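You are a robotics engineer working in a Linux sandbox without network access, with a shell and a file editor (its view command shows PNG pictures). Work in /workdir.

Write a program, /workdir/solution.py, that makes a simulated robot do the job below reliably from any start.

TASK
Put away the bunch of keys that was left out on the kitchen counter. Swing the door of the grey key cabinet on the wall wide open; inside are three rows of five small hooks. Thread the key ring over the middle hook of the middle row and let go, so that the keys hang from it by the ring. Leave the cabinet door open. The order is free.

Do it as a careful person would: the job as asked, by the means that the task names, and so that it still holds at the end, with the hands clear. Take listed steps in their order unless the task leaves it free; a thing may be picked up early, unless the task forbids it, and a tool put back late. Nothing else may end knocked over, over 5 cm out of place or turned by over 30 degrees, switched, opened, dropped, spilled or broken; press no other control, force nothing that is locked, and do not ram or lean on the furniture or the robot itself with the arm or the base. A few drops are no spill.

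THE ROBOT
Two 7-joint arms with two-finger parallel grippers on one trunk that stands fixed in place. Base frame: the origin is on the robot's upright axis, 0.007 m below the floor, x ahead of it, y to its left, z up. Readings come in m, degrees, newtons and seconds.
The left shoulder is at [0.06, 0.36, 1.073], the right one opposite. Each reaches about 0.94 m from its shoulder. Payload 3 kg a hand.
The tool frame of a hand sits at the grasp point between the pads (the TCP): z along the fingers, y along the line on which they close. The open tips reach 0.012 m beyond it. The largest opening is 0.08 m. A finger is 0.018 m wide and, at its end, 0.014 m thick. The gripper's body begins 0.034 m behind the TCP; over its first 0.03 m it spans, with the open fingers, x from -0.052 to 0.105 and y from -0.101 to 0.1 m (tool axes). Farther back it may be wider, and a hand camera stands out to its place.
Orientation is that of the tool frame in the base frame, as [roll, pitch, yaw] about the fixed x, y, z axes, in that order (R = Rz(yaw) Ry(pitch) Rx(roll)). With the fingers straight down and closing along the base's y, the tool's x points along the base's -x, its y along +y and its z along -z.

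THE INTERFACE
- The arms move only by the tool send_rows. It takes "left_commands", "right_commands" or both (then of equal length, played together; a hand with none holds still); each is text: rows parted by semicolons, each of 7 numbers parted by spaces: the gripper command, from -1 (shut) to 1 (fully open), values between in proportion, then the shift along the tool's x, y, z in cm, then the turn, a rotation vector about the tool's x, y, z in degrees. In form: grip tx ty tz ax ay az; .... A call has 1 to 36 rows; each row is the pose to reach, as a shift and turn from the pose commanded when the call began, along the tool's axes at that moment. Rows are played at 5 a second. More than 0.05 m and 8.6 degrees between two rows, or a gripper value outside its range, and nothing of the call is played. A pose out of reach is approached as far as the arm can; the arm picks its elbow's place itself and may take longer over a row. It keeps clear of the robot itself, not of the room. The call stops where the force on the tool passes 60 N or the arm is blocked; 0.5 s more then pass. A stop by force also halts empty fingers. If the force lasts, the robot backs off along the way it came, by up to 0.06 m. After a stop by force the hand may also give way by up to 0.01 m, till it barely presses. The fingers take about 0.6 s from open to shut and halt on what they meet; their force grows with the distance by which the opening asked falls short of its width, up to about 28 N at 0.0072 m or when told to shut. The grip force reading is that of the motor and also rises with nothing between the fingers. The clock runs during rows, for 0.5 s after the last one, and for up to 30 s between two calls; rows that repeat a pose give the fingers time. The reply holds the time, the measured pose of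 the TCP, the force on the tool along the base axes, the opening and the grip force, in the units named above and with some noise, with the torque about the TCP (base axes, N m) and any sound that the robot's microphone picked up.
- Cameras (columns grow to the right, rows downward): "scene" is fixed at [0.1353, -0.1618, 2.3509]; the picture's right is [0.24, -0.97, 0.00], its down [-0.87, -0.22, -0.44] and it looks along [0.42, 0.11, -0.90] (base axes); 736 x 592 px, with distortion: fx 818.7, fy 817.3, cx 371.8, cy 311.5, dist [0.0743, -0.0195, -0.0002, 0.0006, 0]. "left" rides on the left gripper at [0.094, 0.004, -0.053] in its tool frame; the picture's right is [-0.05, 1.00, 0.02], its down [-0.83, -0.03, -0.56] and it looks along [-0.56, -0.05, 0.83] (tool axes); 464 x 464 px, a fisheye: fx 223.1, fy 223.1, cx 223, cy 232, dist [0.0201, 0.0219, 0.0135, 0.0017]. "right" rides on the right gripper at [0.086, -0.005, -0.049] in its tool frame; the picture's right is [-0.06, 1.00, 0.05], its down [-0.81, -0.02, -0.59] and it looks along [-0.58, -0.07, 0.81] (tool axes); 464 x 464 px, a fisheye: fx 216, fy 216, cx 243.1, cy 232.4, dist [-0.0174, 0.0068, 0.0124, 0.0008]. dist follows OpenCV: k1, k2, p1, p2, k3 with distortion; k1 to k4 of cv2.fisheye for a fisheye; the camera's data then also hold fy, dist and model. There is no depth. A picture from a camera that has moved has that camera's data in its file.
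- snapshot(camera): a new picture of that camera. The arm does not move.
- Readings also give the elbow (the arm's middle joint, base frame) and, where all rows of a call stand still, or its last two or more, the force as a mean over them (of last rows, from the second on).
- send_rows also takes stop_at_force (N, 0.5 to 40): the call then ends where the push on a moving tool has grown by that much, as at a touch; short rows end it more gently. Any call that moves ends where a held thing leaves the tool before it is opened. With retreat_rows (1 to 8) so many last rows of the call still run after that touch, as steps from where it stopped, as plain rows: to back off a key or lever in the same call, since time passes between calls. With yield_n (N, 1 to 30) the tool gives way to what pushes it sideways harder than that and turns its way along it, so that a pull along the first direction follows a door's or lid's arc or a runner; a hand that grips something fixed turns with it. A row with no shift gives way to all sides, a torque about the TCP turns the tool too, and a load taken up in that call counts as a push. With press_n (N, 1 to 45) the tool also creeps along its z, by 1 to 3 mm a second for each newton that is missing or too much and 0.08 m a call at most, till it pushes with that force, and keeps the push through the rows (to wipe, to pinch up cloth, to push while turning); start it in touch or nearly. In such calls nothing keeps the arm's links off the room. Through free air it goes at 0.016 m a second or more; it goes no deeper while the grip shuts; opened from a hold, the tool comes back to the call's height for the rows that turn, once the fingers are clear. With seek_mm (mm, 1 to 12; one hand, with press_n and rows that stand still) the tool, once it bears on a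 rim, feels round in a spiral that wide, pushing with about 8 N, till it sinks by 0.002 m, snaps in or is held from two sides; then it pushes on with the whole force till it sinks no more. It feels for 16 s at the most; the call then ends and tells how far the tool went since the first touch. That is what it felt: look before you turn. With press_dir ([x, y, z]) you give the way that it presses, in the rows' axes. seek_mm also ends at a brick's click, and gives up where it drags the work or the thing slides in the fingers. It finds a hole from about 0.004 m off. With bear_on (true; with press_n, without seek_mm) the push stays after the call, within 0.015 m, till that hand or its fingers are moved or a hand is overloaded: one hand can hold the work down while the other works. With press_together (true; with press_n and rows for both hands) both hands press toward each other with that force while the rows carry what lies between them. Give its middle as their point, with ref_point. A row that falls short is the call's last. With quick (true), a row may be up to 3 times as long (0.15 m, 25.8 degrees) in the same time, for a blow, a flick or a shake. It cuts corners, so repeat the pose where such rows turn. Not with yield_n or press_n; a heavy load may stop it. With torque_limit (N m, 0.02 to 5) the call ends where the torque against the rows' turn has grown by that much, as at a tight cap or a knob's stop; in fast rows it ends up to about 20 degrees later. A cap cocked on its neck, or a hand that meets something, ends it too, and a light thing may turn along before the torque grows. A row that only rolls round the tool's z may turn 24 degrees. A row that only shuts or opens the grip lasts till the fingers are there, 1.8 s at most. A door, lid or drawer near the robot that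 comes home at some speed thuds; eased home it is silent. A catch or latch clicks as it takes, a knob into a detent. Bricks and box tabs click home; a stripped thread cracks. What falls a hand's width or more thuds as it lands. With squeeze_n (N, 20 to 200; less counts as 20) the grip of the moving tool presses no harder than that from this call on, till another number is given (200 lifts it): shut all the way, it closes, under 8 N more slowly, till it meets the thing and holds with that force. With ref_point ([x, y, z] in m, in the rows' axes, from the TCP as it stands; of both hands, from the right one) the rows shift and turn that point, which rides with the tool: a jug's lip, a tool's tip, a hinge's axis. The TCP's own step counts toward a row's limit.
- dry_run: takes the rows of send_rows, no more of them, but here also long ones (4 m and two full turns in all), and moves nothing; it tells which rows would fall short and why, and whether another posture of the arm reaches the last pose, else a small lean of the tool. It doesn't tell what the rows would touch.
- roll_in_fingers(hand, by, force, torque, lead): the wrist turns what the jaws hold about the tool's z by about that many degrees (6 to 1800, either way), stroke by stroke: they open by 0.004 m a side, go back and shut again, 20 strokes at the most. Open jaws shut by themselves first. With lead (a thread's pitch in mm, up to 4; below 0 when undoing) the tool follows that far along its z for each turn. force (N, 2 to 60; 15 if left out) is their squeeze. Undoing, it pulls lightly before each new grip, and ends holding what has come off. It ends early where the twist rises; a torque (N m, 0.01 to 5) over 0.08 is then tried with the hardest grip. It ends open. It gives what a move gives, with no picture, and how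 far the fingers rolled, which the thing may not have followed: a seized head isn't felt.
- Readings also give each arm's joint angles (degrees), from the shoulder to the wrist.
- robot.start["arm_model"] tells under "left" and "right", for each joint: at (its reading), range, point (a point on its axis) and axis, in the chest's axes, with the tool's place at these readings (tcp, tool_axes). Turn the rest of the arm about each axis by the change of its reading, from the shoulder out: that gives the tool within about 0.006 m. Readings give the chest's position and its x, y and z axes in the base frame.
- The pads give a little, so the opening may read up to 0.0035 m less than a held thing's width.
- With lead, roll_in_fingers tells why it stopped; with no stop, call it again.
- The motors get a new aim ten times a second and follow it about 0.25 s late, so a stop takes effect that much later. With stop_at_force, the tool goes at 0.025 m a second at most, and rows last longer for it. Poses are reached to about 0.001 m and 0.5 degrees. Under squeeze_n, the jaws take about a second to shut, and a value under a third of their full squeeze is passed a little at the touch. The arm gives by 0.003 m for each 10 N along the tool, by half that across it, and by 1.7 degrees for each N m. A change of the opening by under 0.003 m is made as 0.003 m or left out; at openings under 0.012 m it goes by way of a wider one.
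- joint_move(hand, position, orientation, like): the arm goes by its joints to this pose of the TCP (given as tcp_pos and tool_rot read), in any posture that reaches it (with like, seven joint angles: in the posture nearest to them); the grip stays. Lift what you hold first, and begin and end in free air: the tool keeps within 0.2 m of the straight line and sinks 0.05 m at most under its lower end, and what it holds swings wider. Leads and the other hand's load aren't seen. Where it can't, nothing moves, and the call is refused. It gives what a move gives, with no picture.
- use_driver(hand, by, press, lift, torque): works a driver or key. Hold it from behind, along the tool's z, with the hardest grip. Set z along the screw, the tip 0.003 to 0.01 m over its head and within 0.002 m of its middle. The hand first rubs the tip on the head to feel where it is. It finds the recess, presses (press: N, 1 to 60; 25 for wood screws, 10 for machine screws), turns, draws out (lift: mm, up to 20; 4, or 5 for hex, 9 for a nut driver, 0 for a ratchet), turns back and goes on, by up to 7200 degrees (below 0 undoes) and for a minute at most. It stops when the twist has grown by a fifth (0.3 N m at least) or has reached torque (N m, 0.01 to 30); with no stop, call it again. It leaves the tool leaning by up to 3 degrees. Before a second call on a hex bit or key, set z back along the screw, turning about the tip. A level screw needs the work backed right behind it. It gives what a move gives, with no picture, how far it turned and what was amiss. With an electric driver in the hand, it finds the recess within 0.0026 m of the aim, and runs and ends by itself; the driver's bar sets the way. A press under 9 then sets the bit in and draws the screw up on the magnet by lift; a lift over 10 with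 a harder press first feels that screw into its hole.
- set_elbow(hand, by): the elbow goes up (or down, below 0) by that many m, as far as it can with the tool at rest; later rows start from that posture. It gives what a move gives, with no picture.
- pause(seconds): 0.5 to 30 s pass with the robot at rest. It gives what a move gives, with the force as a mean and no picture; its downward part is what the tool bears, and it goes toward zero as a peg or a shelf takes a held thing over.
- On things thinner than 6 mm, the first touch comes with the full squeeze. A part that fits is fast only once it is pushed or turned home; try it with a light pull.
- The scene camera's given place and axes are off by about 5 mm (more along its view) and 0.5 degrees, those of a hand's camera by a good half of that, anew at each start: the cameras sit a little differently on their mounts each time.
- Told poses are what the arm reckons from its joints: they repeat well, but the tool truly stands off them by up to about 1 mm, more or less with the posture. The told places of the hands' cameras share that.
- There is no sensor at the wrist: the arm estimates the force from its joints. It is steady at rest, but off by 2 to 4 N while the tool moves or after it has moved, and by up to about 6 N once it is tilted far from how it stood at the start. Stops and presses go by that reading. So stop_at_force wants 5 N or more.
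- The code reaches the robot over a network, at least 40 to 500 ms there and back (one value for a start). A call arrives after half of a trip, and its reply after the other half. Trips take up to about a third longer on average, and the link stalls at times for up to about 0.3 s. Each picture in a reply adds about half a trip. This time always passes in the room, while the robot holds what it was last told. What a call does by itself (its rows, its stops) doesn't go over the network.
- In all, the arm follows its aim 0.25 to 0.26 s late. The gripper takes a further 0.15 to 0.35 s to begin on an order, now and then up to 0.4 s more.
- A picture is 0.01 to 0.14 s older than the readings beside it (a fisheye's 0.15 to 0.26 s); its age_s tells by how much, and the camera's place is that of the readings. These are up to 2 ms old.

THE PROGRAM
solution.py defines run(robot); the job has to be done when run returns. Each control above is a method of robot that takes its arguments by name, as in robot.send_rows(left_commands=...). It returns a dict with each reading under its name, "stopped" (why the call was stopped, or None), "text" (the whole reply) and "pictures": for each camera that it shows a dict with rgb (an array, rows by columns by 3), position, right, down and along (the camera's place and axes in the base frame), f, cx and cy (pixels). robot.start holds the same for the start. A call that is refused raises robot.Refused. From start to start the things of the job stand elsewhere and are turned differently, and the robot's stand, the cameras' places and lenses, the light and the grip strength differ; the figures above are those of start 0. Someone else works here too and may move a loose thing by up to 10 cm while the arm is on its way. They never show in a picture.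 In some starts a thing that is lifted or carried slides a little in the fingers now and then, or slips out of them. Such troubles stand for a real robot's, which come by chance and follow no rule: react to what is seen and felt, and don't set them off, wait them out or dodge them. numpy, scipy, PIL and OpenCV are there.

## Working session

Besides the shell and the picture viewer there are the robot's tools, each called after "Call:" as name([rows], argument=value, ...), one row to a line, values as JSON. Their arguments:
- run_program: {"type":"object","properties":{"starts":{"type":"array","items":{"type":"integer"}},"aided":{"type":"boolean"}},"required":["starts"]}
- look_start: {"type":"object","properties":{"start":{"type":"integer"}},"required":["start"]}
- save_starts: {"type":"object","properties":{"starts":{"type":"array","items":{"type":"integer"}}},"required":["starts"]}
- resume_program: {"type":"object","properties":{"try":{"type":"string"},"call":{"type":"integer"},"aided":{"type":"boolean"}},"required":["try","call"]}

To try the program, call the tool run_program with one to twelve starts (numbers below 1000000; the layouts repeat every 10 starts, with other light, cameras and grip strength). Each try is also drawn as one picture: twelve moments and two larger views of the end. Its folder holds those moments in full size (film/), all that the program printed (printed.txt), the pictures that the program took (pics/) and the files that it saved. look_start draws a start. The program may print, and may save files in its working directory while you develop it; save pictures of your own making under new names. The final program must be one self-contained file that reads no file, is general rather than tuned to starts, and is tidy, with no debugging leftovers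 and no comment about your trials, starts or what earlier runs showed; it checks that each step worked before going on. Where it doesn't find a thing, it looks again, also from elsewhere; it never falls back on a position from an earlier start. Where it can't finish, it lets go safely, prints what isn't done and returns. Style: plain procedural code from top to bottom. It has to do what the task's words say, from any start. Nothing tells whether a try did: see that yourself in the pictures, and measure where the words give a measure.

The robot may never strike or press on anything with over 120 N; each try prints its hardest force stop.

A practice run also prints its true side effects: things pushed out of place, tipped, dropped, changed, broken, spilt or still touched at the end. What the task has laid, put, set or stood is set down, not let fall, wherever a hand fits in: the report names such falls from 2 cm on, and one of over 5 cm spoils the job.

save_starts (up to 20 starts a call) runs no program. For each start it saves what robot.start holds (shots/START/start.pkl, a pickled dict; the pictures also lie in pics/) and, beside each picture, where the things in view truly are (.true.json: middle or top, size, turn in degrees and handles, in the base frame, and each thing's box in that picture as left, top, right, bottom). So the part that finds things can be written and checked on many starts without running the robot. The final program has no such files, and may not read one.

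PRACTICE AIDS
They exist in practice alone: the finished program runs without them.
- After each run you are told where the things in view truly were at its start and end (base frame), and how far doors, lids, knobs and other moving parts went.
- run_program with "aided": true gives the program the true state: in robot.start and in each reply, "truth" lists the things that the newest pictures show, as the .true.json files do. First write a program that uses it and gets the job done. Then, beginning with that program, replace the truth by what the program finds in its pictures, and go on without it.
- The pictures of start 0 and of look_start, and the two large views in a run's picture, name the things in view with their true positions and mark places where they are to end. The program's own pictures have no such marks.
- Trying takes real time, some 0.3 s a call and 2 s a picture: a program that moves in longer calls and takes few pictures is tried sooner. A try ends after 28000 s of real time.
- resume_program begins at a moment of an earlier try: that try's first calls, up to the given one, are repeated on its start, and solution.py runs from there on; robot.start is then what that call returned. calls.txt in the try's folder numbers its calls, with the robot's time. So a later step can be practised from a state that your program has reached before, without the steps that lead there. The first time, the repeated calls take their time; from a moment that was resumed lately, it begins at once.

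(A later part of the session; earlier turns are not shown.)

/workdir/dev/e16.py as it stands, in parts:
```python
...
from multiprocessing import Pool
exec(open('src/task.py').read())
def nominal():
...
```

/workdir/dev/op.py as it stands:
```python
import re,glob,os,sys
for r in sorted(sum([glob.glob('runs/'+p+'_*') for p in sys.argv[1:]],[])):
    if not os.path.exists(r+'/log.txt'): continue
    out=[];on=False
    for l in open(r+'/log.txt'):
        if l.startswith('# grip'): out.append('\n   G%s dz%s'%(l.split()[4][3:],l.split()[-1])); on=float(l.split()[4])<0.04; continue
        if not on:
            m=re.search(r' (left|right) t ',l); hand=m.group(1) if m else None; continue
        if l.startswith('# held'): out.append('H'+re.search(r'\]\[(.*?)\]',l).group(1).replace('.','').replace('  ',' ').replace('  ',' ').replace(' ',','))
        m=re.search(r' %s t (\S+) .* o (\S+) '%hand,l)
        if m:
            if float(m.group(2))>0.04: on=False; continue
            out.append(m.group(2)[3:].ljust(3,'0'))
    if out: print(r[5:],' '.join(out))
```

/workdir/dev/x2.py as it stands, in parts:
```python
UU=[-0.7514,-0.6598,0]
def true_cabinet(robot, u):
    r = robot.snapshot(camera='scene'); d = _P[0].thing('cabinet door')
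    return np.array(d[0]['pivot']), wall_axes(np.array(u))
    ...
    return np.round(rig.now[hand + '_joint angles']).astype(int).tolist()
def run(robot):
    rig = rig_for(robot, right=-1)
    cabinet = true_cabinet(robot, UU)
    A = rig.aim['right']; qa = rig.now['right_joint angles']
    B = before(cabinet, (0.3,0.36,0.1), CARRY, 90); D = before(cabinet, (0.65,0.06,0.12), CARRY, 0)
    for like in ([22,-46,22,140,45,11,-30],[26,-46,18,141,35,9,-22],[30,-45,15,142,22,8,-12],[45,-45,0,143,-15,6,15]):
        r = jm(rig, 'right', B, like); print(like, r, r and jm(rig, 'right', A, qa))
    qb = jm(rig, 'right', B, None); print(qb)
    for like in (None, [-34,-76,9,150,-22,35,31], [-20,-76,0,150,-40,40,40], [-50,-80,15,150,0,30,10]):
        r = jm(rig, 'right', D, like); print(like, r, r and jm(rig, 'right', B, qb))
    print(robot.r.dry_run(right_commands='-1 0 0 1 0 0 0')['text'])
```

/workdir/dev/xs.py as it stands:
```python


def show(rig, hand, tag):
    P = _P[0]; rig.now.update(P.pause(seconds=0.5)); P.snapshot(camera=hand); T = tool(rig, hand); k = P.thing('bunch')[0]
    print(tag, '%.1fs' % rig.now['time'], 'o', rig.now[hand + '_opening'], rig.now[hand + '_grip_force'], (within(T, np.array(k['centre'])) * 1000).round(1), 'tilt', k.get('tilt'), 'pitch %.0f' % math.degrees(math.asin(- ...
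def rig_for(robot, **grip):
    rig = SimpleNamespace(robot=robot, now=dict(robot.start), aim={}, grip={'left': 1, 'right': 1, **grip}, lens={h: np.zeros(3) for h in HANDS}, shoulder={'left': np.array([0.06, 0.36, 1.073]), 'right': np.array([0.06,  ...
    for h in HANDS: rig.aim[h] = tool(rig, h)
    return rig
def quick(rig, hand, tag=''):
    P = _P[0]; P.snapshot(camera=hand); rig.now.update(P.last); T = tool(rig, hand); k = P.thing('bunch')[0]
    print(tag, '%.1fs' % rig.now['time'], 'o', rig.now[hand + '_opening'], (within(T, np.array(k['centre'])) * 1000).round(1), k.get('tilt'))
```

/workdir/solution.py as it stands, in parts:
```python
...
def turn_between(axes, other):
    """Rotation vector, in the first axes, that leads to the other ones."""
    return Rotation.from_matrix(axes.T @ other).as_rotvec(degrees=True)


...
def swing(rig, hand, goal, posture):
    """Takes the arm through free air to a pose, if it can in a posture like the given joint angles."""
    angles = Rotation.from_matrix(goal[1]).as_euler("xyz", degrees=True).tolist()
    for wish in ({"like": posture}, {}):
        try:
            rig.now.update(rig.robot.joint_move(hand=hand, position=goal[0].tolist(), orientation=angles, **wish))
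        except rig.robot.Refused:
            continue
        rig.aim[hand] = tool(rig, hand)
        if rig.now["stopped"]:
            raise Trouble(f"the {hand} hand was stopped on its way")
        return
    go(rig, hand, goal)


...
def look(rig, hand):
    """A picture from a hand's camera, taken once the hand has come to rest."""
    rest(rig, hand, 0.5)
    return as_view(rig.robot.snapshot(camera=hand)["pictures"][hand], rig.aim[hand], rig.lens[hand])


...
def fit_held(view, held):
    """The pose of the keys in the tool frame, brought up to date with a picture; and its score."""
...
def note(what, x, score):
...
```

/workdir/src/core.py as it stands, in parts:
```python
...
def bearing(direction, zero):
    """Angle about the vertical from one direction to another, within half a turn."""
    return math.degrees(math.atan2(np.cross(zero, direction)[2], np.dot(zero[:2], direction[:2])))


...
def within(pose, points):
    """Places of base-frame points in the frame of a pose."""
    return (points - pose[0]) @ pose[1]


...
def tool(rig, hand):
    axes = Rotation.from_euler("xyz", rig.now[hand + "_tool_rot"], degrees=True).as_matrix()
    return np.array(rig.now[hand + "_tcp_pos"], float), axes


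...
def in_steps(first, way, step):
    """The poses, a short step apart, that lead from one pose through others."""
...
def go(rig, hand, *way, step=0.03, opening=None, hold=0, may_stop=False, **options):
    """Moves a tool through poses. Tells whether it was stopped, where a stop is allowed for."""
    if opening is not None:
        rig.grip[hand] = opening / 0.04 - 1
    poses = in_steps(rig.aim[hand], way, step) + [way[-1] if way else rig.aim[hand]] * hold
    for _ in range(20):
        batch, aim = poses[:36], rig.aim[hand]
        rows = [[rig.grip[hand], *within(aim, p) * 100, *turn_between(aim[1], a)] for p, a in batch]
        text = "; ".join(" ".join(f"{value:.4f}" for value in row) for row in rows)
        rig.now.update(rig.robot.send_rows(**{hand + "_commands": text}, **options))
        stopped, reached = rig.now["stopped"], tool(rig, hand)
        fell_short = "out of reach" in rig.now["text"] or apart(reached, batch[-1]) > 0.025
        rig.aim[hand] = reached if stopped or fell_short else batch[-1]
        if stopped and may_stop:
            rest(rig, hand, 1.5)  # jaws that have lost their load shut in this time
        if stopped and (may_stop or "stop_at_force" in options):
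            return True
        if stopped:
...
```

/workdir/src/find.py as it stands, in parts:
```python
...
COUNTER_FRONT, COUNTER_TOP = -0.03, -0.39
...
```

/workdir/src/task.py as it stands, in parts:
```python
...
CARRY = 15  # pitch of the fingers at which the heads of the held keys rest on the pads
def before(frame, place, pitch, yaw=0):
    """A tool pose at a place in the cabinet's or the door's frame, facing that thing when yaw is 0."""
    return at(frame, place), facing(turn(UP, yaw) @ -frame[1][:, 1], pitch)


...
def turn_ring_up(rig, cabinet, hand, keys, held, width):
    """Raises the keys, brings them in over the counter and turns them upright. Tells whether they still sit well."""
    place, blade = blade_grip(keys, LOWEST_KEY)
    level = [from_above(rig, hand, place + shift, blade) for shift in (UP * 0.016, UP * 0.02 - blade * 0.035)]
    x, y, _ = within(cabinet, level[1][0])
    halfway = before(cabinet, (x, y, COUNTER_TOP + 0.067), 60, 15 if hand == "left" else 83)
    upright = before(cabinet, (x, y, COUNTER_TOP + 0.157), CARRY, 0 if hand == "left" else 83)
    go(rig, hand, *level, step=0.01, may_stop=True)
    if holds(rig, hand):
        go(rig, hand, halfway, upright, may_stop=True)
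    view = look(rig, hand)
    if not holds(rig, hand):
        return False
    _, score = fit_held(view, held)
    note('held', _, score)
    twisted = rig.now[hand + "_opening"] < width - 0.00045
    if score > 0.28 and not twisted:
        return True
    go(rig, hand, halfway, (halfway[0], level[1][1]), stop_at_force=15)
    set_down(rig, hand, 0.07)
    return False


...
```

```bash
cd /workdir && python dev/op.py 065; for r in 109 110; do echo $r; grep -E "^# (over|grip|held)|stopped|heard|out of reach" runs/065_start$r/log.txt | grep -v hang_keys | sed -E 's/ send_rows//; s/fetch_keys\///; s/, /,/g; s/ q \[[^]]*\]//' | cut -c1-170; done; for r in 109 129 139 149 110 120; do dev/ql 065_start$r "carry_clear" | sed -E 's/.* q //' | tr -d '\n'; echo; done
```

```text
065_start109 
   G355 dz2.1 355 355 355 355 041 
   G355 dz2.3 355 270 000 000 000 
   G355 dz2.2 355 355 355 H-179,-0,-31 355 355 355 355 355 355 355 355 H180,0,-30 355 355 355
065_start110 
   G353 dz2.4 353 356 353 353 000 
   G356 dz2.9 356 356 353 353 353 347 H-174,2,-29 347 347 347 
   G353 dz1.9 353 353 353 353 000 
   G356 dz2.4 356 356 353 353 353 356 H-179,10,-28 353 353 353 350 350 350 350 350 H178,11,-28 350 350 350
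065_start120 
   G357 dz2.5 357 357 357 357 357 357 H-178,0,-32 357 357 357 357 357 357 357 357 H-179,1,-30 357 357 357
065_start129 
   G359 dz2.5 359 359 357 357 357 357 H-177,0,-30 357 357 357 357 357 357 357 357 H-178,1,-30 357 357 357
065_start139 
   G352 dz1.8 352 352 352 352 352 352 H-177,1,-29 352 352 352 352 352 352 352 352 H-178,1,-28 352 352 352
065_start149 
   G356 dz2.3 356 356 354 354 354 354 H-178,1,-31 354 354 354 354 354 354 354 354 H-178,2,-28 354 354 354
109
# over 0.00 -0.0415 -115.40
21 lay_over_edge/shift_keys/feel left t 36.7 p [0.7981,0.0998,0.9539] F [1.4,0.1,2.0] o 0.047 0.4 stopped in row 9 (left hand): the force on the tool changed by as much a
22 lay_over_edge/shift_keys/feel left t 38.1 p [0.7982,0.0997,0.9539] F [3.0,0.6,1.7] o 0.047 0.0 stopped in row 4 (left hand): the force on the tool changed by as much a
# over 0.00 -0.0111 -46.34
39 lay_over_edge/shift_keys/feel left t 66.2 p [0.7889,0.0969,0.9538] F [1.5,-1.3,0.6] o 0.0466 0.1 stopped in row 9 (left hand): the force on the tool changed by as much
40 lay_over_edge/shift_keys/feel left t 67.6 p [0.7891,0.0969,0.9538] F [1.2,0.1,2.8] o 0.0466 0.2 stopped in row 4 (left hand): the force on the tool changed by as much 
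# over 0.00 0.0156 0.35
# grip 0.00 o 0.0355 dz 2.1
69 turn_ring_up right t 117.9 p [0.8032,0.0867,0.9635] F [1.0,2.1,-0.9] o 0.0041 0.0 stopped in row 8 (right hand): the held thing left the tool; the commanded pose is no
# over 0.00 -0.0246 3.07
91 lay_over_edge/shift_keys/feel left t 156.4 p [0.8083,0.0861,0.9544] F [1.0,0.5,0.1] o 0.0474 0.0 stopped in row 9 (left hand): the force on the tool changed by as much
92 lay_over_edge/shift_keys/feel left t 157.9 p [0.8081,0.0862,0.9544] F [0.6,-1.1,0.9] o 0.0474 0.0 stopped in row 4 (left hand): the force on the tool changed by as muc
# over 0.00 0.0151 1.17
# grip 0.00 o 0.0355 dz 2.3
119 take_keys right t 202.4 p [0.7454,0.0598,0.9546] F [1.9,1.5,-0.8] o 0.0 20.0 stopped in row 1 (right hand): the held thing left the tool; the commanded pose is now th
# over 0.00 0.0064 -17.39
139 lay_over_edge/drag_keys/feel left t 239.1 p [0.7529,0.0674,0.9368] F [1.8,-0.5,0.7] o 0.0 0.6 stopped in row 13 (left hand): the force on the tool changed by as much 
140 lay_over_edge/drag_keys/feel left t 240.2 p [0.7532,0.0673,0.9368] F [0.0,-0.6,1.6] o 0.0 0.4 stopped in row 3 (left hand): the force on the tool changed by as much a
# over 0.00 -0.0252 -16.74
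154 lay_over_edge/shift_keys/feel left t 265.3 p [0.6924,0.1483,0.93] F [3.3,0.1,2.4] o 0.047 0.0 stopped in row 8 (left hand): the force on the tool changed by as much a
155 lay_over_edge/shift_keys/feel left t 266.7 p [0.6923,0.1484,0.93] F [2.4,-0.4,1.2] o 0.0466 0.0 stopped in row 4 (left hand): the force on the tool changed by as much
# over 0.00 0.0166 1.21
# grip 0.00 o 0.0355 dz 2.2
# held 0.50 [-24.4,3.0,2.5][-179.   -0.  -31.] o 0.0355 err [1.4,-0.0,-0.0]
# held 0.61 [-25.3,2.7,2.7][180.   0. -30.] o 0.0355 err [-0.6,0.3,0.7]
110
# over 0.00 -0.0398 -112.47
21 lay_over_edge/shift_keys/feel left t 43.5 p [0.7259,0.1752,0.9532] F [1.2,1.4,2.3] o 0.0469 0.0 stopped in row 9 (left hand): the force on the tool changed by as much 
22 lay_over_edge/shift_keys/feel left t 45.2 p [0.7254,0.1751,0.9532] F [1.2,1.3,1.9] o 0.0469 0.0 stopped in row 4 (left hand): the force on the tool changed by as much 
# over 0.00 -0.0126 -56.72
39 lay_over_edge/shift_keys/feel left t 79.2 p [0.7141,0.1776,0.9534] F [0.0,0.6,1.8] o 0.0469 0.2 stopped in row 8 (left hand): the force on the tool changed by as much 
40 lay_over_edge/shift_keys/feel left t 80.9 p [0.7143,0.1776,0.9533] F [0.2,0.4,2.0] o 0.0469 0.0 stopped in row 4 (left hand): the force on the tool changed by as much 
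# over 0.00 0.0143 1.46
# grip 0.00 o 0.0353 dz 2.4
69 turn_ring_up right t 142.3 p [0.7281,0.1692,0.9637] F [0.7,-0.6,-2.4] o 0.0 22.5 stopped in row 7 (right hand): the held thing left the tool; the commanded pose is now
# over 0.00 -0.0113 4.84
91 lay_over_edge/shift_keys/feel left t 187.2 p [0.7244,0.1598,0.9532] F [0.8,0.0,1.9] o 0.0465 0.1 stopped in row 9 (left hand): the force on the tool changed by as much
92 lay_over_edge/shift_keys/feel left t 189.1 p [0.7244,0.1598,0.9532] F [0.9,0.0,1.7] o 0.0465 0.1 stopped in row 4 (left hand): the force on the tool changed by as much
# over 0.00 0.0147 1.55
# grip 0.00 o 0.0356 dz 2.9
# held 0.42 [-26.4,3.8,2.2][-174.    2.  -29.] o 0.0347 err [0.0,2.1,-0.5]
126 turn_ring_up/set_down/feel right t 264.1 p [0.7274,0.1693,0.9557] F [1.1,-0.1,0.0] o 0.0347 26.8 stopped in row 18 (right hand): the force on the tool changed by as m
127 turn_ring_up/set_down/feel right t 265.9 p [0.7275,0.1692,0.9557] F [1.2,-0.6,-0.8] o 0.0347 26.9 stopped in row 4 (right hand): the force on the tool changed by as m
130 fetch_keys right t 271.8 p [0.7266,0.1689,1.035] F [0.4,0.7,-2.1] o 0.0469 0.0  right hand out of reach,approached as far as the arm can: row 4 (row 4: the arm is str
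# over 0.00 -0.0195 0.47
149 lay_over_edge/shift_keys/feel left t 312.9 p [0.7286,0.1685,0.9531] F [0.5,-0.5,2.7] o 0.0475 0.0 stopped in row 10 (left hand): the force on the tool changed by as m
150 lay_over_edge/shift_keys/feel left t 314.6 p [0.7288,0.1683,0.9531] F [0.7,-0.8,2.3] o 0.0475 0.0 stopped in row 4 (left hand): the force on the tool changed by as mu
# over 0.00 0.0161 1.59
# grip 0.00 o 0.0353 dz 1.9
179 turn_ring_up right t 375.6 p [0.7243,0.1721,0.9634] F [-0.2,0.2,-2.4] o 0.0 0.0 stopped in row 7 (right hand): the held thing left the tool; the commanded pose is now
# over 0.00 -0.0206 5.44
201 lay_over_edge/shift_keys/feel left t 422.0 p [0.7278,0.1711,0.9533] F [2.0,0.5,2.2] o 0.0475 0.1 stopped in row 9 (left hand): the force on the tool changed by as muc
202 lay_over_edge/shift_keys/feel left t 423.7 p [0.7278,0.171,0.9533] F [1.9,0.5,2.0] o 0.0475 0.0 stopped in row 4 (left hand): the force on the tool changed by as much
# over 0.00 0.0143 1.96
# grip 0.00 o 0.0356 dz 2.4
# held 0.32 [-20.1,0.6,6.5][-179.   10.  -28.] o 0.0356 err [0.2,-0.1,-4.4]
# held 0.39 [-18.2,0.4,7.5][178.  11. -28.] o 0.0350 err [3.3,-1.1,-2.8]
[47,17,-6,107,22,-20,-16]  [64,-44,-14,131,-45,21,37]  [10,-76,-4,146,-66,66,60]  
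[23,21,27,101,47,-24,-50]  [55,-42,-8,131,-34,17,30]  [-2,-75,-1,146,-58,57,55]  
[24,21,27,101,47,-24,-50]  [55,-42,-8,132,-34,17,29]  [-4,-75,-1,147,-58,56,55]  
[23,21,27,101,47,-24,-49]  [55,-42,-8,132,-34,17,30]  [-3,-75,-1,147,-58,56,55]  
[40,19,6,105,25,-21,-24]  [46,-42,1,133,-10,14,11]  [-25,-75,5,150,-35,39,40]  
[41,20,6,104,30,-20,-27]  [46,-41,1,133,-10,14,11]  [-26,-75,6,151,-33,38,40]  
```

```bash
cd /workdir && python - <<'E'
s=open('src/task.py').read()
def rep(a,b):
    global s
    assert s.count(a)==1,a
    s=s.replace(a,b)
rep('''    _, score = fit_held(view, held)
    note('held', _, score)
    twisted = rig.now[hand + "_opening"] < width - 0.00045
''','''    seen, score = fit_held(view, held)
    note('held', seen, score)
    twisted = np.linalg.norm(turn_between(held[1], seen[1])) > 6.5 or rig.now[hand + "_opening"] < width - 0.00045
''')
open('src/task.py','w').write(s)
E
dev/mk final; awk 'length>120' solution.py; cp -r src /tmp/src_066; sed -n '/^2[5-9][0-9] /,$p' runs/065_start110/log.txt | grep -E "right|# " | sed -E 's/ send_rows//; s/[a-z_]+\///g; s/, /,/g' | cut -c1-150 | tail -22
```

```text
926 solution.py
# angle 0.40 101.0000 0.17
258  right t 556.6 p [0.4802,-0.2787,1.386] F [-1.0,-1.5,-1.7] o 0.035 27.1 q [-36,-58,41,133,-27,45,64]  
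259 locate_hooks right t 559.1 p [0.585,-0.0993,1.4168] F [0.1,-1.0,-2.5] o 0.035 27.5 q [-64,-46,73,92,-23,64,70]  
262 locate_hooks right t 563.0 p [0.7077,-0.1541,1.3974] F [-2.1,-1.2,-1.7] o 0.035 27.3 q [-90,-44,87,81,-21,56,68]  
265 locate_hooks right t 566.8 p [0.6781,-0.1956,1.3367] F [-2.1,-0.7,-2.1] o 0.035 26.9 q [-76,-44,78,102,-26,45,75]  
# cabinet 0.59 [0.9,0.8,0.2]
268 hang_keys right t 572.0 p [0.7226,-0.1897,1.2865] F [-2.3,-2.3,-1.6] o 0.035 27.5 q [-88,-42,89,96,-21,46,74]  
# held 0.39 [-18.2,0.4,7.5][178.  11. -28.] o 0.0350 err [3.3,-1.1,-2.8]
271 hang_keys right t 578.9 p [0.7423,-0.2045,1.2846] F [-4.3,2.8,-2.9] o 0.035 27.2 q [-92,-43,92,94,-20,45,73]  
272 feel right t 581.6 p [0.7413,-0.2044,1.2782] F [-1.5,-0.7,0.3] o 0.035 27.6 q [-92,-43,92,95,-20,44,74] stopped in row 9 (right hand): the force o
273 feel right t 583.5 p [0.7414,-0.2045,1.2777] F [-0.6,-0.9,-0.6] o 0.035 26.8 q [-92,-43,92,95,-20,44,74] stopped in row 4 (right hand): the force 
274 hang_keys right t 586.0 p [0.7414,-0.2043,1.2779] F [-0.7,-0.8,0.0] o 0.07 0.0 q [-92,-43,92,95,-20,44,73]  
275 hang_keys right t 588.7 p [0.714,-0.1757,1.2783] F [-0.9,-2.3,-2.1] o 0.07 0.1 q [-86,-44,89,97,-20,47,75]  
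276 hang_keys right t 590.2 p [0.678,-0.1485,1.328] F [0.0,-2.0,-1.2] o 0.07 0.1 q [-81,-37,87,90,-16,60,68]  
# hang 0.69 
279 hang_keys right t 594.4 p [0.5447,-0.0821,1.3375] F [-0.7,-0.9,-3.4] o 0.07 0.1 q [-52,-42,71,100,-16,69,72]  
# hang 0.57 
```

Call:
run_program(starts=[200,201,202,203,204,205,206,207,208,209])

```text
start 200: the program ran to its end; ended at 273 s after 136 calls; force stops 0; side effects: none; picture: runs/066_start200/film.png
truly, at the start (base frame, m): key cabinet door middle [0.709, -0.146, 1.307], turned to 18.2 degrees (shut 0.0, open 105.0); bunch of keys middle [0.748, 0.167, 0.945], turned 134.0 degrees; middle third key hook top [0.772, -0.218, 1.316], turned -136.0 degrees
truly, at the end (base frame, m): key cabinet door middle [0.755, 0.048, 1.307], turned to 101.5 degrees (shut 0.0, open 105.0); bunch of keys middle [0.773, -0.219, 1.285], turned 91.0 degrees; middle third key hook top [0.772, -0.218, 1.316], turned -136.0 degrees
truly, parts that move: key cabinet door turns from 0 (shut) to 105 (open) degrees: 18.2 at the start, 18.2 to 101.5 on the way, 101.5 at the end; microwave door turns from 0 (shut) to 100 (open) degrees: 0 at the start, 0 to 0 on the way, 0 at the end; microwave time dial turns from 0 (shut) to 330 (open) degrees: -0 at the start, -0 to -0 on the way, -0 at the end; microwave stop button slides from 0 (shut) to 2 (open) mm: -0 at the start, -0 to -0 on the way, -0 at the end; coffee machine switch turns from -7 (shut) to 7 (open) degrees: -7 at the start, -7 to -7 on the way, -7 at the end; microwave start button slides from 0 (shut) to 2 (open) mm: -0 at the start, -0 to -0 on the way, -0 at the end; microwave turntable turns from 0 (shut) to 90 (open) degrees: 0 at the start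, 0 to 0 on the way, 0 at the end; right counter cupboard door turns from 0 (shut) to 94 (open) degrees: 0 at the start, 0 to 0 on the way, 0 at the end

start 201: the program ran to its end; ended at 205 s after 107 calls; force stops 0; side effects: none; picture: runs/066_start201/film.png
truly, at the start (base frame, m): key cabinet door middle [0.707, -0.155, 1.297], turned to 0.0 degrees (shut 0.0, open 105.0); bunch of keys middle [0.669, 0.251, 0.935], turned 150.0 degrees
truly, at the end (base frame, m): key cabinet door middle [0.722, 0.078, 1.297], turned to 102.1 degrees (shut 0.0, open 105.0); bunch of keys middle [0.742, -0.19, 1.275], turned 123.0 degrees; middle third key hook top [0.742, -0.188, 1.306], turned -136.0 degrees
truly, parts that move: key cabinet door turns from 0 (shut) to 105 (open) degrees: 0 at the start, 0 to 102.1 on the way, 102.1 at the end; microwave door turns from 0 (shut) to 100 (open) degrees: 0 at the start, 0 to 0 on the way, 0 at the end; microwave time dial turns from 0 (shut) to 330 (open) degrees: -0 at the start, -0 to -0 on the way, -0 at the end; microwave stop button slides from 0 (shut) to 2 (open) mm: -0 at the start, -0 to -0 on the way, -0 at the end; microwave start button slides from 0 (shut) to 2 (open) mm: -0 at the start, -0 to -0 on the way, -0 at the end; microwave turntable turns from 0 (shut) to 90 (open) degrees: 0 at the start, 0 to 0 on the way, 0 at the end; coffee machine switch turns from -7 (shut) to 7 (open) degrees: -7 at the start, -7 to -7 on the way, -7 at the end; right counter cupboard door turns from 0 (shut) to 94 (open) degrees: 0 at the start, 0 to 0 on the way, 0 at the end

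start 202: the program ran to its end; ended at 149 s after 89 calls; force stops 0; side effects: none; picture: runs/066_start202/film.png
truly, at the start (base frame, m): key cabinet door middle [0.714, -0.059, 1.301], turned to 14.3 degrees (shut 0.0, open 105.0); bunch of keys middle [0.737, 0.274, 0.938], turned -38.0 degrees; middle third key hook top [0.775, -0.119, 1.31], turned -133.0 degrees
truly, at the end (base frame, m): key cabinet door middle [0.744, 0.146, 1.301], turned to 101.5 degrees (shut 0.0, open 105.0); bunch of keys middle [0.776, -0.12, 1.278], turned 103.0 degrees; middle third key hook top [0.775, -0.119, 1.31], turned -133.0 degrees
truly, parts that move: key cabinet door turns from 0 (shut) to 105 (open) degrees: 14.3 at the start, 14.3 to 101.5 on the way, 101.5 at the end; microwave door turns from 0 (shut) to 100 (open) degrees: 0 at the start, 0 to 0 on the way, 0 at the end; microwave time dial turns from 0 (shut) to 330 (open) degrees: -0 at the start, -0 to -0 on the way, -0 at the end; microwave stop button slides from 0 (shut) to 2 (open) mm: -0 at the start, -0 to -0 on the way, -0 at the end; microwave start button slides from 0 (shut) to 2 (open) mm: -0 at the start, -0 to -0 on the way, -0 at the end; microwave turntable turns from 0 (shut) to 90 (open) degrees: 0 at the start, 0 to 0 on the way, 0 at the end; coffee machine switch turns from -7 (shut) to 7 (open) degrees: -7 at the start, -7 to -7 on the way, -7 at the end; right counter cupboard door turns from 0 (shut) to 94 (open) degrees: 0 at the start, 0 to 0 on the way, 0 at the end

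start 203: the program ran to its end; ended at 143 s after 89 calls; force stops 0; side effects: none; picture: runs/066_start203/film.png
truly, at the start (base frame, m): key cabinet door middle [0.699, -0.066, 1.294], turned to 19.4 degrees (shut 0.0, open 105.0); bunch of keys middle [0.659, 0.288, 0.931], turned -64.0 degrees
truly, at the end (base frame, m): key cabinet door middle [0.721, 0.13, 1.294], turned to 101.7 degrees (shut 0.0, open 105.0); bunch of keys middle [0.773, -0.133, 1.271], turned 133.0 degrees; middle third key hook top [0.772, -0.132, 1.303], turned -129.0 degrees
truly, parts that move: key cabinet door turns from 0 (shut) to 105 (open) degrees: 19.4 at the start, 19.4 to 101.7 on the way, 101.7 at the end; microwave door turns from 0 (shut) to 100 (open) degrees: 0 at the start, 0 to 0 on the way, 0 at the end; microwave time dial turns from 0 (shut) to 330 (open) degrees: -0 at the start, -0 to -0 on the way, -0 at the end; microwave stop button slides from 0 (shut) to 2 (open) mm: -0 at the start, -0 to -0 on the way, -0 at the end; coffee machine switch turns from -7 (shut) to 7 (open) degrees: -7 at the start, -7 to -7 on the way, -7 at the end; microwave start button slides from 0 (shut) to 2 (open) mm: -0 at the start, -0 to -0 on the way, -0 at the end; microwave turntable turns from 0 (shut) to 90 (open) degrees: 0 at the start, 0 to 0 on the way, 0 at the end; right counter cupboard door turns from 0 (shut) to 94 (open) degrees: 0 at the start, 0 to 0 on the way, 0 at the end

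start 204: the program ran to its end; ended at 200 s after 117 calls; force stops 1, the hardest at 69 N; side effects: none; picture: runs/066_start204/film.png
truly, at the start (base frame, m): key cabinet door middle [0.696, -0.281, 1.306], turned to 0.0 degrees (shut 0.0, open 105.0); bunch of keys middle [0.724, 0.113, 0.944], turned 124.0 degrees
truly, at the end (base frame, m): key cabinet door middle [0.736, -0.05, 1.306], turned to 102.8 degrees (shut 0.0, open 105.0); bunch of keys middle [0.727, -0.32, 1.283], turned 121.0 degrees; middle third key hook top [0.726, -0.318, 1.315], turned -141.0 degrees
truly, parts that move: key cabinet door turns from 0 (shut) to 105 (open) degrees: 0 at the start, 0 to 102.8 on the way, 102.8 at the end; microwave door turns from 0 (shut) to 100 (open) degrees: 0 at the start, 0 to 0 on the way, 0 at the end; microwave time dial turns from 0 (shut) to 330 (open) degrees: -0 at the start, -0 to -0 on the way, -0 at the end; microwave stop button slides from 0 (shut) to 2 (open) mm: -0 at the start, -0 to -0 on the way, -0 at the end; coffee machine switch turns from -7 (shut) to 7 (open) degrees: -7 at the start, -7 to -7 on the way, -7 at the end; microwave turntable turns from 0 (shut) to 90 (open) degrees: 0 at the start, 0 to 0 on the way, 0 at the end; microwave start button slides from 0 (shut) to 2 (open) mm: -0 at the start, -0 to -0 on the way, -0 at the end; right counter cupboard door turns from 0 (shut) to 94 (open) degrees: 0 at the start, 0 to 0 on the way, 0 at the end

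start 205: the program ran to its end; ended at 156 s after 89 calls; force stops 0; side effects: none; picture: runs/066_start205/film.png
truly, at the start (base frame, m): key cabinet door middle [0.683, -0.109, 1.306], turned to 15.3 degrees (shut 0.0, open 105.0); bunch of keys middle [0.724, 0.248, 0.944], turned -34.0 degrees; middle third key hook top [0.739, -0.176, 1.315], turned -139.0 degrees
truly, at the end (base frame, m): key cabinet door middle [0.735, 0.091, 1.306], turned to 102.2 degrees (shut 0.0, open 105.0); bunch of keys middle [0.74, -0.178, 1.284], turned 119.0 degrees; middle third key hook top [0.739, -0.176, 1.315], turned -139.0 degrees
truly, parts that move: key cabinet door turns from 0 (shut) to 105 (open) degrees: 15.3 at the start, 15.2 to 102.2 on the way, 102.2 at the end; microwave door turns from 0 (shut) to 100 (open) degrees: 0 at the start, 0 to 0 on the way, 0 at the end; microwave time dial turns from 0 (shut) to 330 (open) degrees: -0 at the start, -0 to -0 on the way, -0 at the end; microwave stop button slides from 0 (shut) to 2 (open) mm: -0 at the start, -0 to -0 on the way, -0 at the end; coffee machine switch turns from -7 (shut) to 7 (open) degrees: -7 at the start, -7 to -7 on the way, -7 at the end; microwave start button slides from 0 (shut) to 2 (open) mm: -0 at the start, -0 to -0 on the way, -0 at the end; microwave turntable turns from 0 (shut) to 90 (open) degrees: 0 at the start, 0 to 0 on the way, 0 at the end; right counter cupboard door turns from 0 (shut) to 94 (open) degrees: 0 at the start, 0 to 0 on the way, 0 at the end

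start 206: the program ran to its end; ended at 200 s after 107 calls; force stops 0; side effects: none; picture: runs/066_start206/film.png
truly, at the start (base frame, m): key cabinet door middle [0.662, -0.12, 1.291], turned to 16.6 degrees (shut 0.0, open 105.0); bunch of keys middle [0.696, 0.243, 0.928], turned 130.0 degrees; middle third key hook top [0.72, -0.19, 1.299], turned -138.0 degrees
truly, at the end (base frame, m): key cabinet door middle [0.712, 0.077, 1.291], turned to 101.5 degrees (shut 0.0, open 105.0); bunch of keys middle [0.721, -0.192, 1.268], turned 106.0 degrees; middle third key hook top [0.72, -0.19, 1.299], turned -138.0 degrees
truly, parts that move: key cabinet door turns from 0 (shut) to 105 (open) degrees: 16.6 at the start, 16.5 to 101.5 on the way, 101.5 at the end; microwave door turns from 0 (shut) to 100 (open) degrees: 0 at the start, 0 to 0 on the way, 0 at the end; microwave time dial turns from 0 (shut) to 330 (open) degrees: -0 at the start, -0 to -0 on the way, -0 at the end; microwave stop button slides from 0 (shut) to 2 (open) mm: -0 at the start, -0 to -0 on the way, -0 at the end; microwave start button slides from 0 (shut) to 2 (open) mm: -0 at the start, -0 to -0 on the way, -0 at the end; coffee machine switch turns from -7 (shut) to 7 (open) degrees: -7 at the start, -7 to -7 on the way, -7 at the end; microwave turntable turns from 0 (shut) to 90 (open) degrees: 0 at the start, 0 to 0 on the way, 0 at the end; right counter cupboard door turns from 0 (shut) to 94 (open) degrees: 0 at the start, 0 to 0 on the way, 0 at the end

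start 207: the program ran to its end; ended at 200 s after 107 calls; force stops 0; side effects: none; picture: runs/066_start207/film.png
truly, at the start (base frame, m): key cabinet door middle [0.695, -0.189, 1.305], turned to 0.0 degrees (shut 0.0, open 105.0); bunch of keys middle [0.767, 0.076, 0.943], turned 134.0 degrees; middle third key hook top [0.73, -0.222, 1.314], turned -134.0 degrees
truly, at the end (base frame, m): key cabinet door middle [0.705, 0.044, 1.305], turned to 101.9 degrees (shut 0.0, open 105.0); bunch of keys middle [0.731, -0.224, 1.283], turned 139.0 degrees; middle third key hook top [0.73, -0.222, 1.314], turned -134.0 degrees
truly, parts that move: key cabinet door turns from 0 (shut) to 105 (open) degrees: 0 at the start, 0 to 101.9 on the way, 101.9 at the end; microwave door turns from 0 (shut) to 100 (open) degrees: 0 at the start, 0 to 0 on the way, 0 at the end; coffee machine switch turns from -7 (shut) to 7 (open) degrees: -7 at the start, -7 to -7 on the way, -7 at the end; microwave start button slides from 0 (shut) to 2 (open) mm: -0 at the start, -0 to -0 on the way, -0 at the end; microwave turntable turns from 0 (shut) to 90 (open) degrees: 0 at the start, 0 to 0 on the way, 0 at the end; microwave time dial turns from 0 (shut) to 330 (open) degrees: -0 at the start, -0 to -0 on the way, -0 at the end; microwave stop button slides from 0 (shut) to 2 (open) mm: -0 at the start, -0 to -0 on the way, -0 at the end; right counter cupboard door turns from 0 (shut) to 94 (open) degrees: 0 at the start, 0 to 0 on the way, 0 at the end

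start 208: the program ran to its end; ended at 174 s after 107 calls; force stops 0; side effects: none; picture: runs/066_start208/film.png
truly, at the start (base frame, m): key cabinet door middle [0.627, 0.384, 1.307], turned to 18.4 degrees (shut 0.0, open 105.0); bunch of keys middle [0.534, 0.64, 0.945], turned -174.0 degrees
truly, at the end (base frame, m): key cabinet door middle [0.526, 0.558, 1.307], turned to 102.3 degrees (shut 0.0, open 105.0); bunch of keys middle [0.725, 0.375, 1.285], turned 174.0 degrees; middle third key hook top [0.722, 0.376, 1.316], turned -92.0 degrees
truly, parts that move: key cabinet door turns from 0 (shut) to 105 (open) degrees: 18.4 at the start, 18.4 to 102.3 on the way, 102.3 at the end; microwave door turns from 0 (shut) to 100 (open) degrees: 0 at the start, 0 to 0 on the way, 0 at the end; microwave time dial turns from 0 (shut) to 330 (open) degrees: -0 at the start, -0 to -0 on the way, -0 at the end; microwave stop button slides from 0 (shut) to 2 (open) mm: -0 at the start, -0 to -0 on the way, -0 at the end; microwave start button slides from 0 (shut) to 2 (open) mm: -0 at the start, -0 to -0 on the way, -0 at the end; coffee machine switch turns from -7 (shut) to 7 (open) degrees: -7 at the start, -7 to -7 on the way, -7 at the end; microwave turntable turns from 0 (shut) to 90 (open) degrees: 0 at the start, 0 to 0 on the way, 0 at the end; right counter cupboard door turns from 0 (shut) to 94 (open) degrees: 0 at the start, 0 to 0 on the way, 0 at the end

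start 209: the program ran to its end; ended at 217 s after 120 calls; force stops 0; side effects: none; picture: runs/066_start209/film.png
truly, at the start (base frame, m): key cabinet door middle [0.706, -0.168, 1.307], turned to 20.4 degrees (shut 0.0, open 105.0); bunch of keys middle [0.818, 0.085, 0.945], turned 118.0 degrees; middle third key hook top [0.768, -0.248, 1.316], turned -139.0 degrees
truly, at the end (base frame, m): key cabinet door middle [0.766, 0.02, 1.307], turned to 102.5 degrees (shut 0.0, open 105.0); bunch of keys middle [0.769, -0.25, 1.284], turned 79.0 degrees; middle third key hook top [0.768, -0.248, 1.316], turned -139.0 degrees
truly, parts that move: key cabinet door turns from 0 (shut) to 105 (open) degrees: 20.4 at the start, 20.4 to 102.5 on the way, 102.5 at the end; microwave door turns from 0 (shut) to 100 (open) degrees: 0 at the start, 0 to 0 on the way, 0 at the end; microwave time dial turns from 0 (shut) to 330 (open) degrees: -0 at the start, -0 to -0 on the way, -0 at the end; microwave stop button slides from 0 (shut) to 2 (open) mm: -0 at the start, -0 to -0 on the way, -0 at the end; coffee machine switch turns from -7 (shut) to 7 (open) degrees: -7 at the start, -7 to -7 on the way, -7 at the end; microwave start button slides from 0 (shut) to 2 (open) mm: -0 at the start, -0 to -0 on the way, -0 at the end; microwave turntable turns from 0 (shut) to 90 (open) degrees: 0 at the start, 0 to 0 on the way, 0 at the end; right counter cupboard door turns from 0 (shut) to 94 (open) degrees: 0 at the start, 0 to 0 on the way, 0 at the end
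```

```bash
cd /workdir && cp solution.py /tmp/solution_066.py; for r in 066_start204 064_start104; do cat runs/$r/calls.txt | awk '{printf "%s:%s(%.1f) ", $1,$4,$2-t; t=$2}' | sed 's/send_rows/r/g; s/snapshot/S/g; s/pause/p/g; s/joint_move/J/g'; echo; echo; done; dev/ql 064_start104 "pull_ajar|push_wide|^9[0-9] " 200
```

```text
1:r(2.3) 2:r(2.5) 3:r(0.8) 4:p(1.1) 5:S(0.0) 6:J(7.3) 7:r(0.9) 8:p(1.1) 9:S(0.0) 10:r(2.9) 11:p(1.1) 12:S(0.0) 13:r(2.6) 14:p(1.1) 15:S(0.1) 16:r(4.3) 17:r(1.8) 18:p(1.1) 19:S(0.0) 20:r(1.6) 21:r(2.3) 22:r(1.4) 23:r(0.7) 24:r(2.3) 25:r(3.6) 26:r(1.6) 27:r(0.9) 28:r(1.8) 29:p(1.1) 30:S(0.1) 31:r(2.6) 32:p(1.0) 33:S(0.1) 34:r(4.8) 35:r(1.8) 36:p(1.1) 37:S(0.1) 38:r(1.5) 39:r(2.4) 40:r(1.3) 41:r(0.7) 42:r(2.2) 43:r(3.6) 44:r(1.4) 45:r(0.9) 46:r(2.2) 47:p(1.1) 48:S(0.0) 49:r(2.6) 50:p(1.1) 51:S(0.1) 52:r(4.6) 53:J(2.0) 54:r(2.4) 55:J(2.8) 56:r(2.0) 57:p(1.1) 58:S(0.1) 59:r(1.2) 60:p(1.1) 61:S(0.0) 62:r(1.5) 63:r(3.2) 64:r(2.3) 65:r(1.0) 66:r(1.6) 67:r(2.0) 68:p(2.1) 69:p(1.0) 70:S(0.1) 71:r(3.4) 72:J(2.6) 73:r(3.7) 74:J(3.1) 75:r(1.3) 76:p(1.1) 77:S(0.0) 78:r(2.2) 79:p(1.1) 80:S(0.0) 81:r(2.8) 82:r(2.3) 83:r(4.6) 84:r(2.0) 85:r(0.9) 86:r(2.2) 87:r(4.0) 88:r(6.8) 89:r(2.0) 90:p(1.0) 91:S(0.1) 92:r(2.8) 93:J(5.1) 94:r(2.3) 95:r(2.2) 96:p(1.1) 97:S(0.0) 98:r(1.6) 99:p(1.1) 100:S(0.0) 101:r(1.3) 102:p(1.0) 103:S(0.1) 104:r(2.9) 105:p(1.0) 106:S(0.1) 107:r(3.6) 108:r(1.9) 109:r(1.4) 110:r(2.3) 111:r(2.4) 112:r(1.2) 113:p(1.0) 114:S(0.1) 115:r(1.8) 116:p(1.1) 117:S(0.0) 

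1:r(2.4) 2:r(2.5) 3:r(0.8) 4:p(1.1) 5:S(0.2) 6:J(7.6) 7:r(1.0) 8:p(1.1) 9:S(0.1) 10:r(3.1) 11:p(1.1) 12:S(0.1) 13:r(2.7) 14:p(1.1) 15:S(0.1) 16:r(4.5) 17:r(1.9) 18:p(1.1) 19:S(0.2) 20:r(1.6) 21:r(2.4) 22:r(1.4) 23:r(0.9) 24:r(2.4) 25:r(3.6) 26:r(1.4) 27:r(1.0) 28:r(1.8) 29:p(1.2) 30:S(0.1) 31:r(2.6) 32:p(1.1) 33:S(0.2) 34:r(4.9) 35:r(1.9) 36:p(1.1) 37:S(0.1) 38:r(1.6) 39:r(2.5) 40:r(1.5) 41:r(0.8) 42:r(2.5) 43:r(3.6) 44:r(1.6) 45:r(1.0) 46:r(2.3) 47:p(1.1) 48:S(0.1) 49:r(2.7) 50:p(1.1) 51:S(0.1) 52:r(4.9) 53:J(1.9) 54:r(2.4) 55:J(2.7) 56:r(2.2) 57:p(1.1) 58:S(0.1) 59:r(1.4) 60:p(1.1) 61:S(0.1) 62:r(1.5) 63:r(3.3) 64:r(2.6) 65:r(1.0) 66:r(1.6) 67:r(3.7) 68:p(1.1) 69:S(0.1) 70:r(2.5) 71:J(3.4) 72:r(4.0) 73:J(3.1) 74:r(1.4) 75:p(1.1) 76:S(0.1) 77:r(1.9) 78:p(1.1) 79:S(0.1) 80:r(2.8) 81:r(3.6) 82:r(4.6) 83:r(2.1) 84:r(1.0) 85:r(2.4) 86:r(3.8) 87:r(6.8) 88:r(2.3) 89:p(1.1) 90:S(0.1) 91:r(2.2) 92:J(5.4) 93:r(2.4) 94:r(2.2) 95:p(1.1) 96:S(0.1) 97:r(1.7) 98:p(1.1) 99:S(0.2) 100:r(1.3) 101:p(1.1) 102:S(0.1) 103:r(3.0) 104:p(1.2) 105:S(0.1) 106:r(3.7) 107:r(2.3) 108:r(1.5) 109:r(2.5) 110:r(2.2) 111:r(1.2) 112:p(1.1) 113:S(0.1) 114:r(2.0) 115:p(1.1) 116:S(0.1) 

73 joint_move pull_ajar left t 130.7 o 0.0465 0.0 q [63,4,-16,98,-3,24,4]  
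74 pull_ajar left t 132.1 o 0.0796 0.0 q [63,4,-15,98,-2,24,3]  
77 pull_ajar left t 135.2 o 0.0796 0.0 q [59,26,-10,76,7,23,-3]  
80 pull_ajar left t 139.2 o 0.0796 0.0 q [57,37,-8,60,7,28,-3]  
81 pull_ajar left t 142.8 o 0.0343 27.9 q [57,36,-8,60,7,28,-3]  
82 pull_ajar left t 147.4 o 0.0343 28.7 q [17,11,16,89,53,66,-86]  
83 pull_ajar left t 149.5 o 0.0801 0.1 q [17,11,16,89,53,66,-86]  
84 pull_ajar left t 150.5 o 0.0801 0.1 q [13,8,14,93,54,71,-90]  
85 pull_ajar left t 152.9 o 0.0801 0.1 q [8,-29,18,125,42,41,-46]  
86 push_wide_open left t 156.7 o 0.0801 0.1 q [-76,-25,124,80,36,11,-16]  
87 push_wide_open left t 163.5 o 0.0801 0.0 q [-98,-9,132,89,64,19,-60]  
88 push_wide_open left t 165.8 o 0.0801 0.0 q [-98,14,148,105,-66,23,62]  
91  left t 169.2 o 0.0801 0.0 q [-79,40,146,110,-32,71,16]  
92 joint_move park left t 174.6 o 0.0801 0.1 q [-6,-45,-7,96,-6,128,-15]  
93  right t 177.0 o 0.0356 27.5 q [-51,-76,39,142,0,39,39]  
94 locate_hooks right t 179.2 o 0.0356 27.3 q [-68,-68,57,107,3,57,51]  
97 locate_hooks right t 182.1 o 0.0356 27.1 q [-86,-61,68,99,4,47,52]  
```

View /workdir/runs/066_start204/film.png

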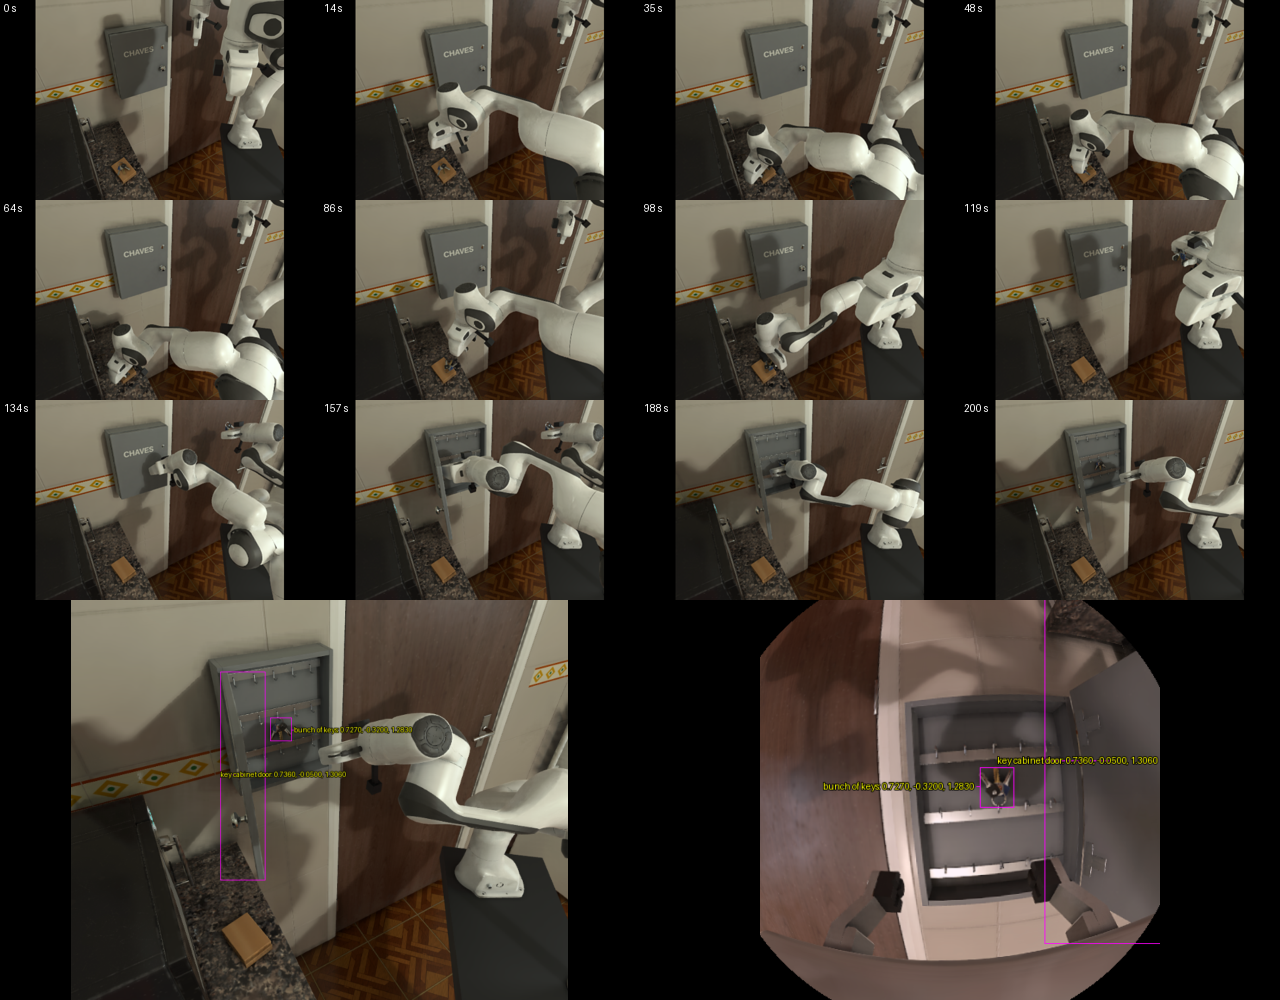

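```bash
cd /workdir && python - <<'E'
s=open('dev/x2.py').read()
s=s[:s.index('def run')].replace('UU=[-0.7514,-0.6598,0]','UU=[-0.7772,-0.6293,0]')+'''def run(robot):
    print([l for l in robot.start['text'].split('\\n') if 'left' not in l[:5] and 'chest' not in l])
    rig = rig_for(robot, right=-1)
    cabinet = true_cabinet(robot, UU); T = tool(rig, 'right')
    print(within(cabinet, T[0]), math.degrees(math.asin(-T[1][2, 2])), bearing(T[1][:, 2], -cabinet[1][:, 1]))
    r = robot.snapshot(camera='right'); print(within(cabinet, r['pictures']['right']['position']), within(T, r['pictures']['right']['position'])); robot.snapshot(camera='left')
'''
open('dev/x2.py','w').write(s)
E
dev/mk dev/xs.py dev/x2.py
```

```text
1037 solution.py
```

Call:
resume_program(try="runs/066_start204", call=67, aided=true)

```text
start 204: the program ran to its end; ended at 110 s after 3 calls; force stops 1, the hardest at 69 N; side effects: blank plaque is still touched; house keys is still touched; picture: runs/067_start204/film.png
truly, at the start (base frame, m): key cabinet door middle [0.696, -0.281, 1.306], turned to 0.0 degrees (shut 0.0, open 105.0); bunch of keys middle [0.724, 0.113, 0.944], turned 124.0 degrees
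truly, at the end (base frame, m): key cabinet door middle [0.696, -0.281, 1.306], turned to 0.0 degrees (shut 0.0, open 105.0); bunch of keys middle [0.722, 0.115, 0.95], turned -98.0 degrees; middle third key hook top [0.726, -0.318, 1.315], turned -141.0 degrees; blank pine plaque middle [0.725, 0.109, 0.936], turned -39.0 degrees; blank pine plaque middle [0.721, 0.114, 0.928], turned -38.0 degrees; blank pine plaque middle [0.72, 0.114, 0.92], turned 141.0 degrees; microwave door middle [0.843, 0.17, 1.067], turned to 0.0 degrees (shut 0.0, open 100.0); microwave stop button middle [0.969, -0.015, 0.966], slid to -0.0 (shut 0.0, open 0.002); microwave time dial middle [0.975, -0.038, 1.073], turned to -0.0 degrees (shut 0.0, open 330.0); microwave start button middle [0.996, -0.049, 0.966], slid to -0.0 (shut 0.0, open 0.002); microwave turntable middle [0.99, 0.275, 0.965], turned to 0.0 degrees (shut 0.0, open 90.0); teaspoon middle [0.528, 0.434, 0.923], turned 132.0 degrees; right counter cupboard door middle [0.747, 0.018, 0.521], turned to 0.0 degrees (shut 0.0, open 94.0); coffee jug middle [0.754, 0.526, 1.022], turned -141.0 degrees
truly, parts that move: key cabinet door turns from 0 (shut) to 105 (open) degrees: 0 at the start, 0 to 0 on the way, 0 at the end; microwave door turns from 0 (shut) to 100 (open) degrees: 0 at the start, 0 to 0 on the way, 0 at the end; microwave time dial turns from 0 (shut) to 330 (open) degrees: -0 at the start, -0 to -0 on the way, -0 at the end; microwave stop button slides from 0 (shut) to 2 (open) mm: -0 at the start, -0 to -0 on the way, -0 at the end; coffee machine switch turns from -7 (shut) to 7 (open) degrees: -7 at the start, -7 to -7 on the way, -7 at the end; microwave turntable turns from 0 (shut) to 90 (open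) degrees: 0 at the start, 0 to 0 on the way, 0 at the end; microwave start button slides from 0 (shut) to 2 (open) mm: -0 at the start, -0 to -0 on the way, -0 at the end; right counter cupboard door turns from 0 (shut) to 94 (open) degrees: 0 at the start, 0 to 0 on the way, 0 at the end
['time: 109.9', 'right_tcp_pos: [0.7086, 0.0944, 0.9531]', 'right_tool_rot: [179.8, -0.4, -128.9]', 'right_wrist_force: [-0.8, -2.5, 5.2]', 'right_ft_torque: [0.09, 0.18, -0.1]', 'right_opening: 0.0355', 'right_grip_force: 23.9', 'right_joint angles: [46.5, 61.4, -27.0, 43.4, 24.0, 79.5, -23.2]', 'right_elbow: [0.3019, -0.1592, 1.1602]', "right joints allow a turn about the tool's z of: [140.0, -190.0]", 'stops so far: 1, the hardest at 69 N', 'stopped in row 2 (right hand): the force on the tool passed its limit at 69 N (the readings are from after the stop); the commanded pose is now the measured one']
[-0.0967  0.2774 -0.3529] 89.5527871310578 -104.46247406913848
[-0.0095  0.2576 -0.2994] [ 0.0897 -0.0009 -0.0529]
cpu 0
```

```bash
cd /workdir && python - <<'E'
s=open('dev/x2.py').read()
s=s[:s.index('def run')]+'''def st(rig, cabinet):
    T = tool(rig, 'right')
    print(within(cabinet, T[0]), 'pitch %.0f' % math.degrees(math.asin(-T[1][2, 2])), np.round(rig.now['right_joint angles']), rig.now['right_wrist_force'], rig.now['time'], rig.now.get('stopped'))
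def run(robot):
    rig = rig_for(robot, right=-1)
    cabinet = true_cabinet(robot, UU); st(rig, cabinet)
    x, y, _ = within(cabinet, rig.aim['right'][0])
    halfway = before(cabinet, (x, y, COUNTER_TOP + 0.067), 60, 83)
    upright = before(cabinet, (x, y, COUNTER_TOP + 0.157), CARRY, 83)
    for pose in in_steps(rig.aim['right'], [halfway, upright], 0.03):
        if go(rig, 'right', pose, may_stop=True): print('STOP')
        st(rig, cabinet)
'''
open('dev/x2.py','w').write(s)
E
dev/mk dev/xs.py dev/x2.py; ls runs/067_start204/film
```

```text
1043 solution.py
00_0s.png
01_14s.png
02_20s.png
03_35s.png
04_43s.png
05_57s.png
06_64s.png
07_77s.png
08_86s.png
09_98s.png
10_105s.png
11_110s.png
```

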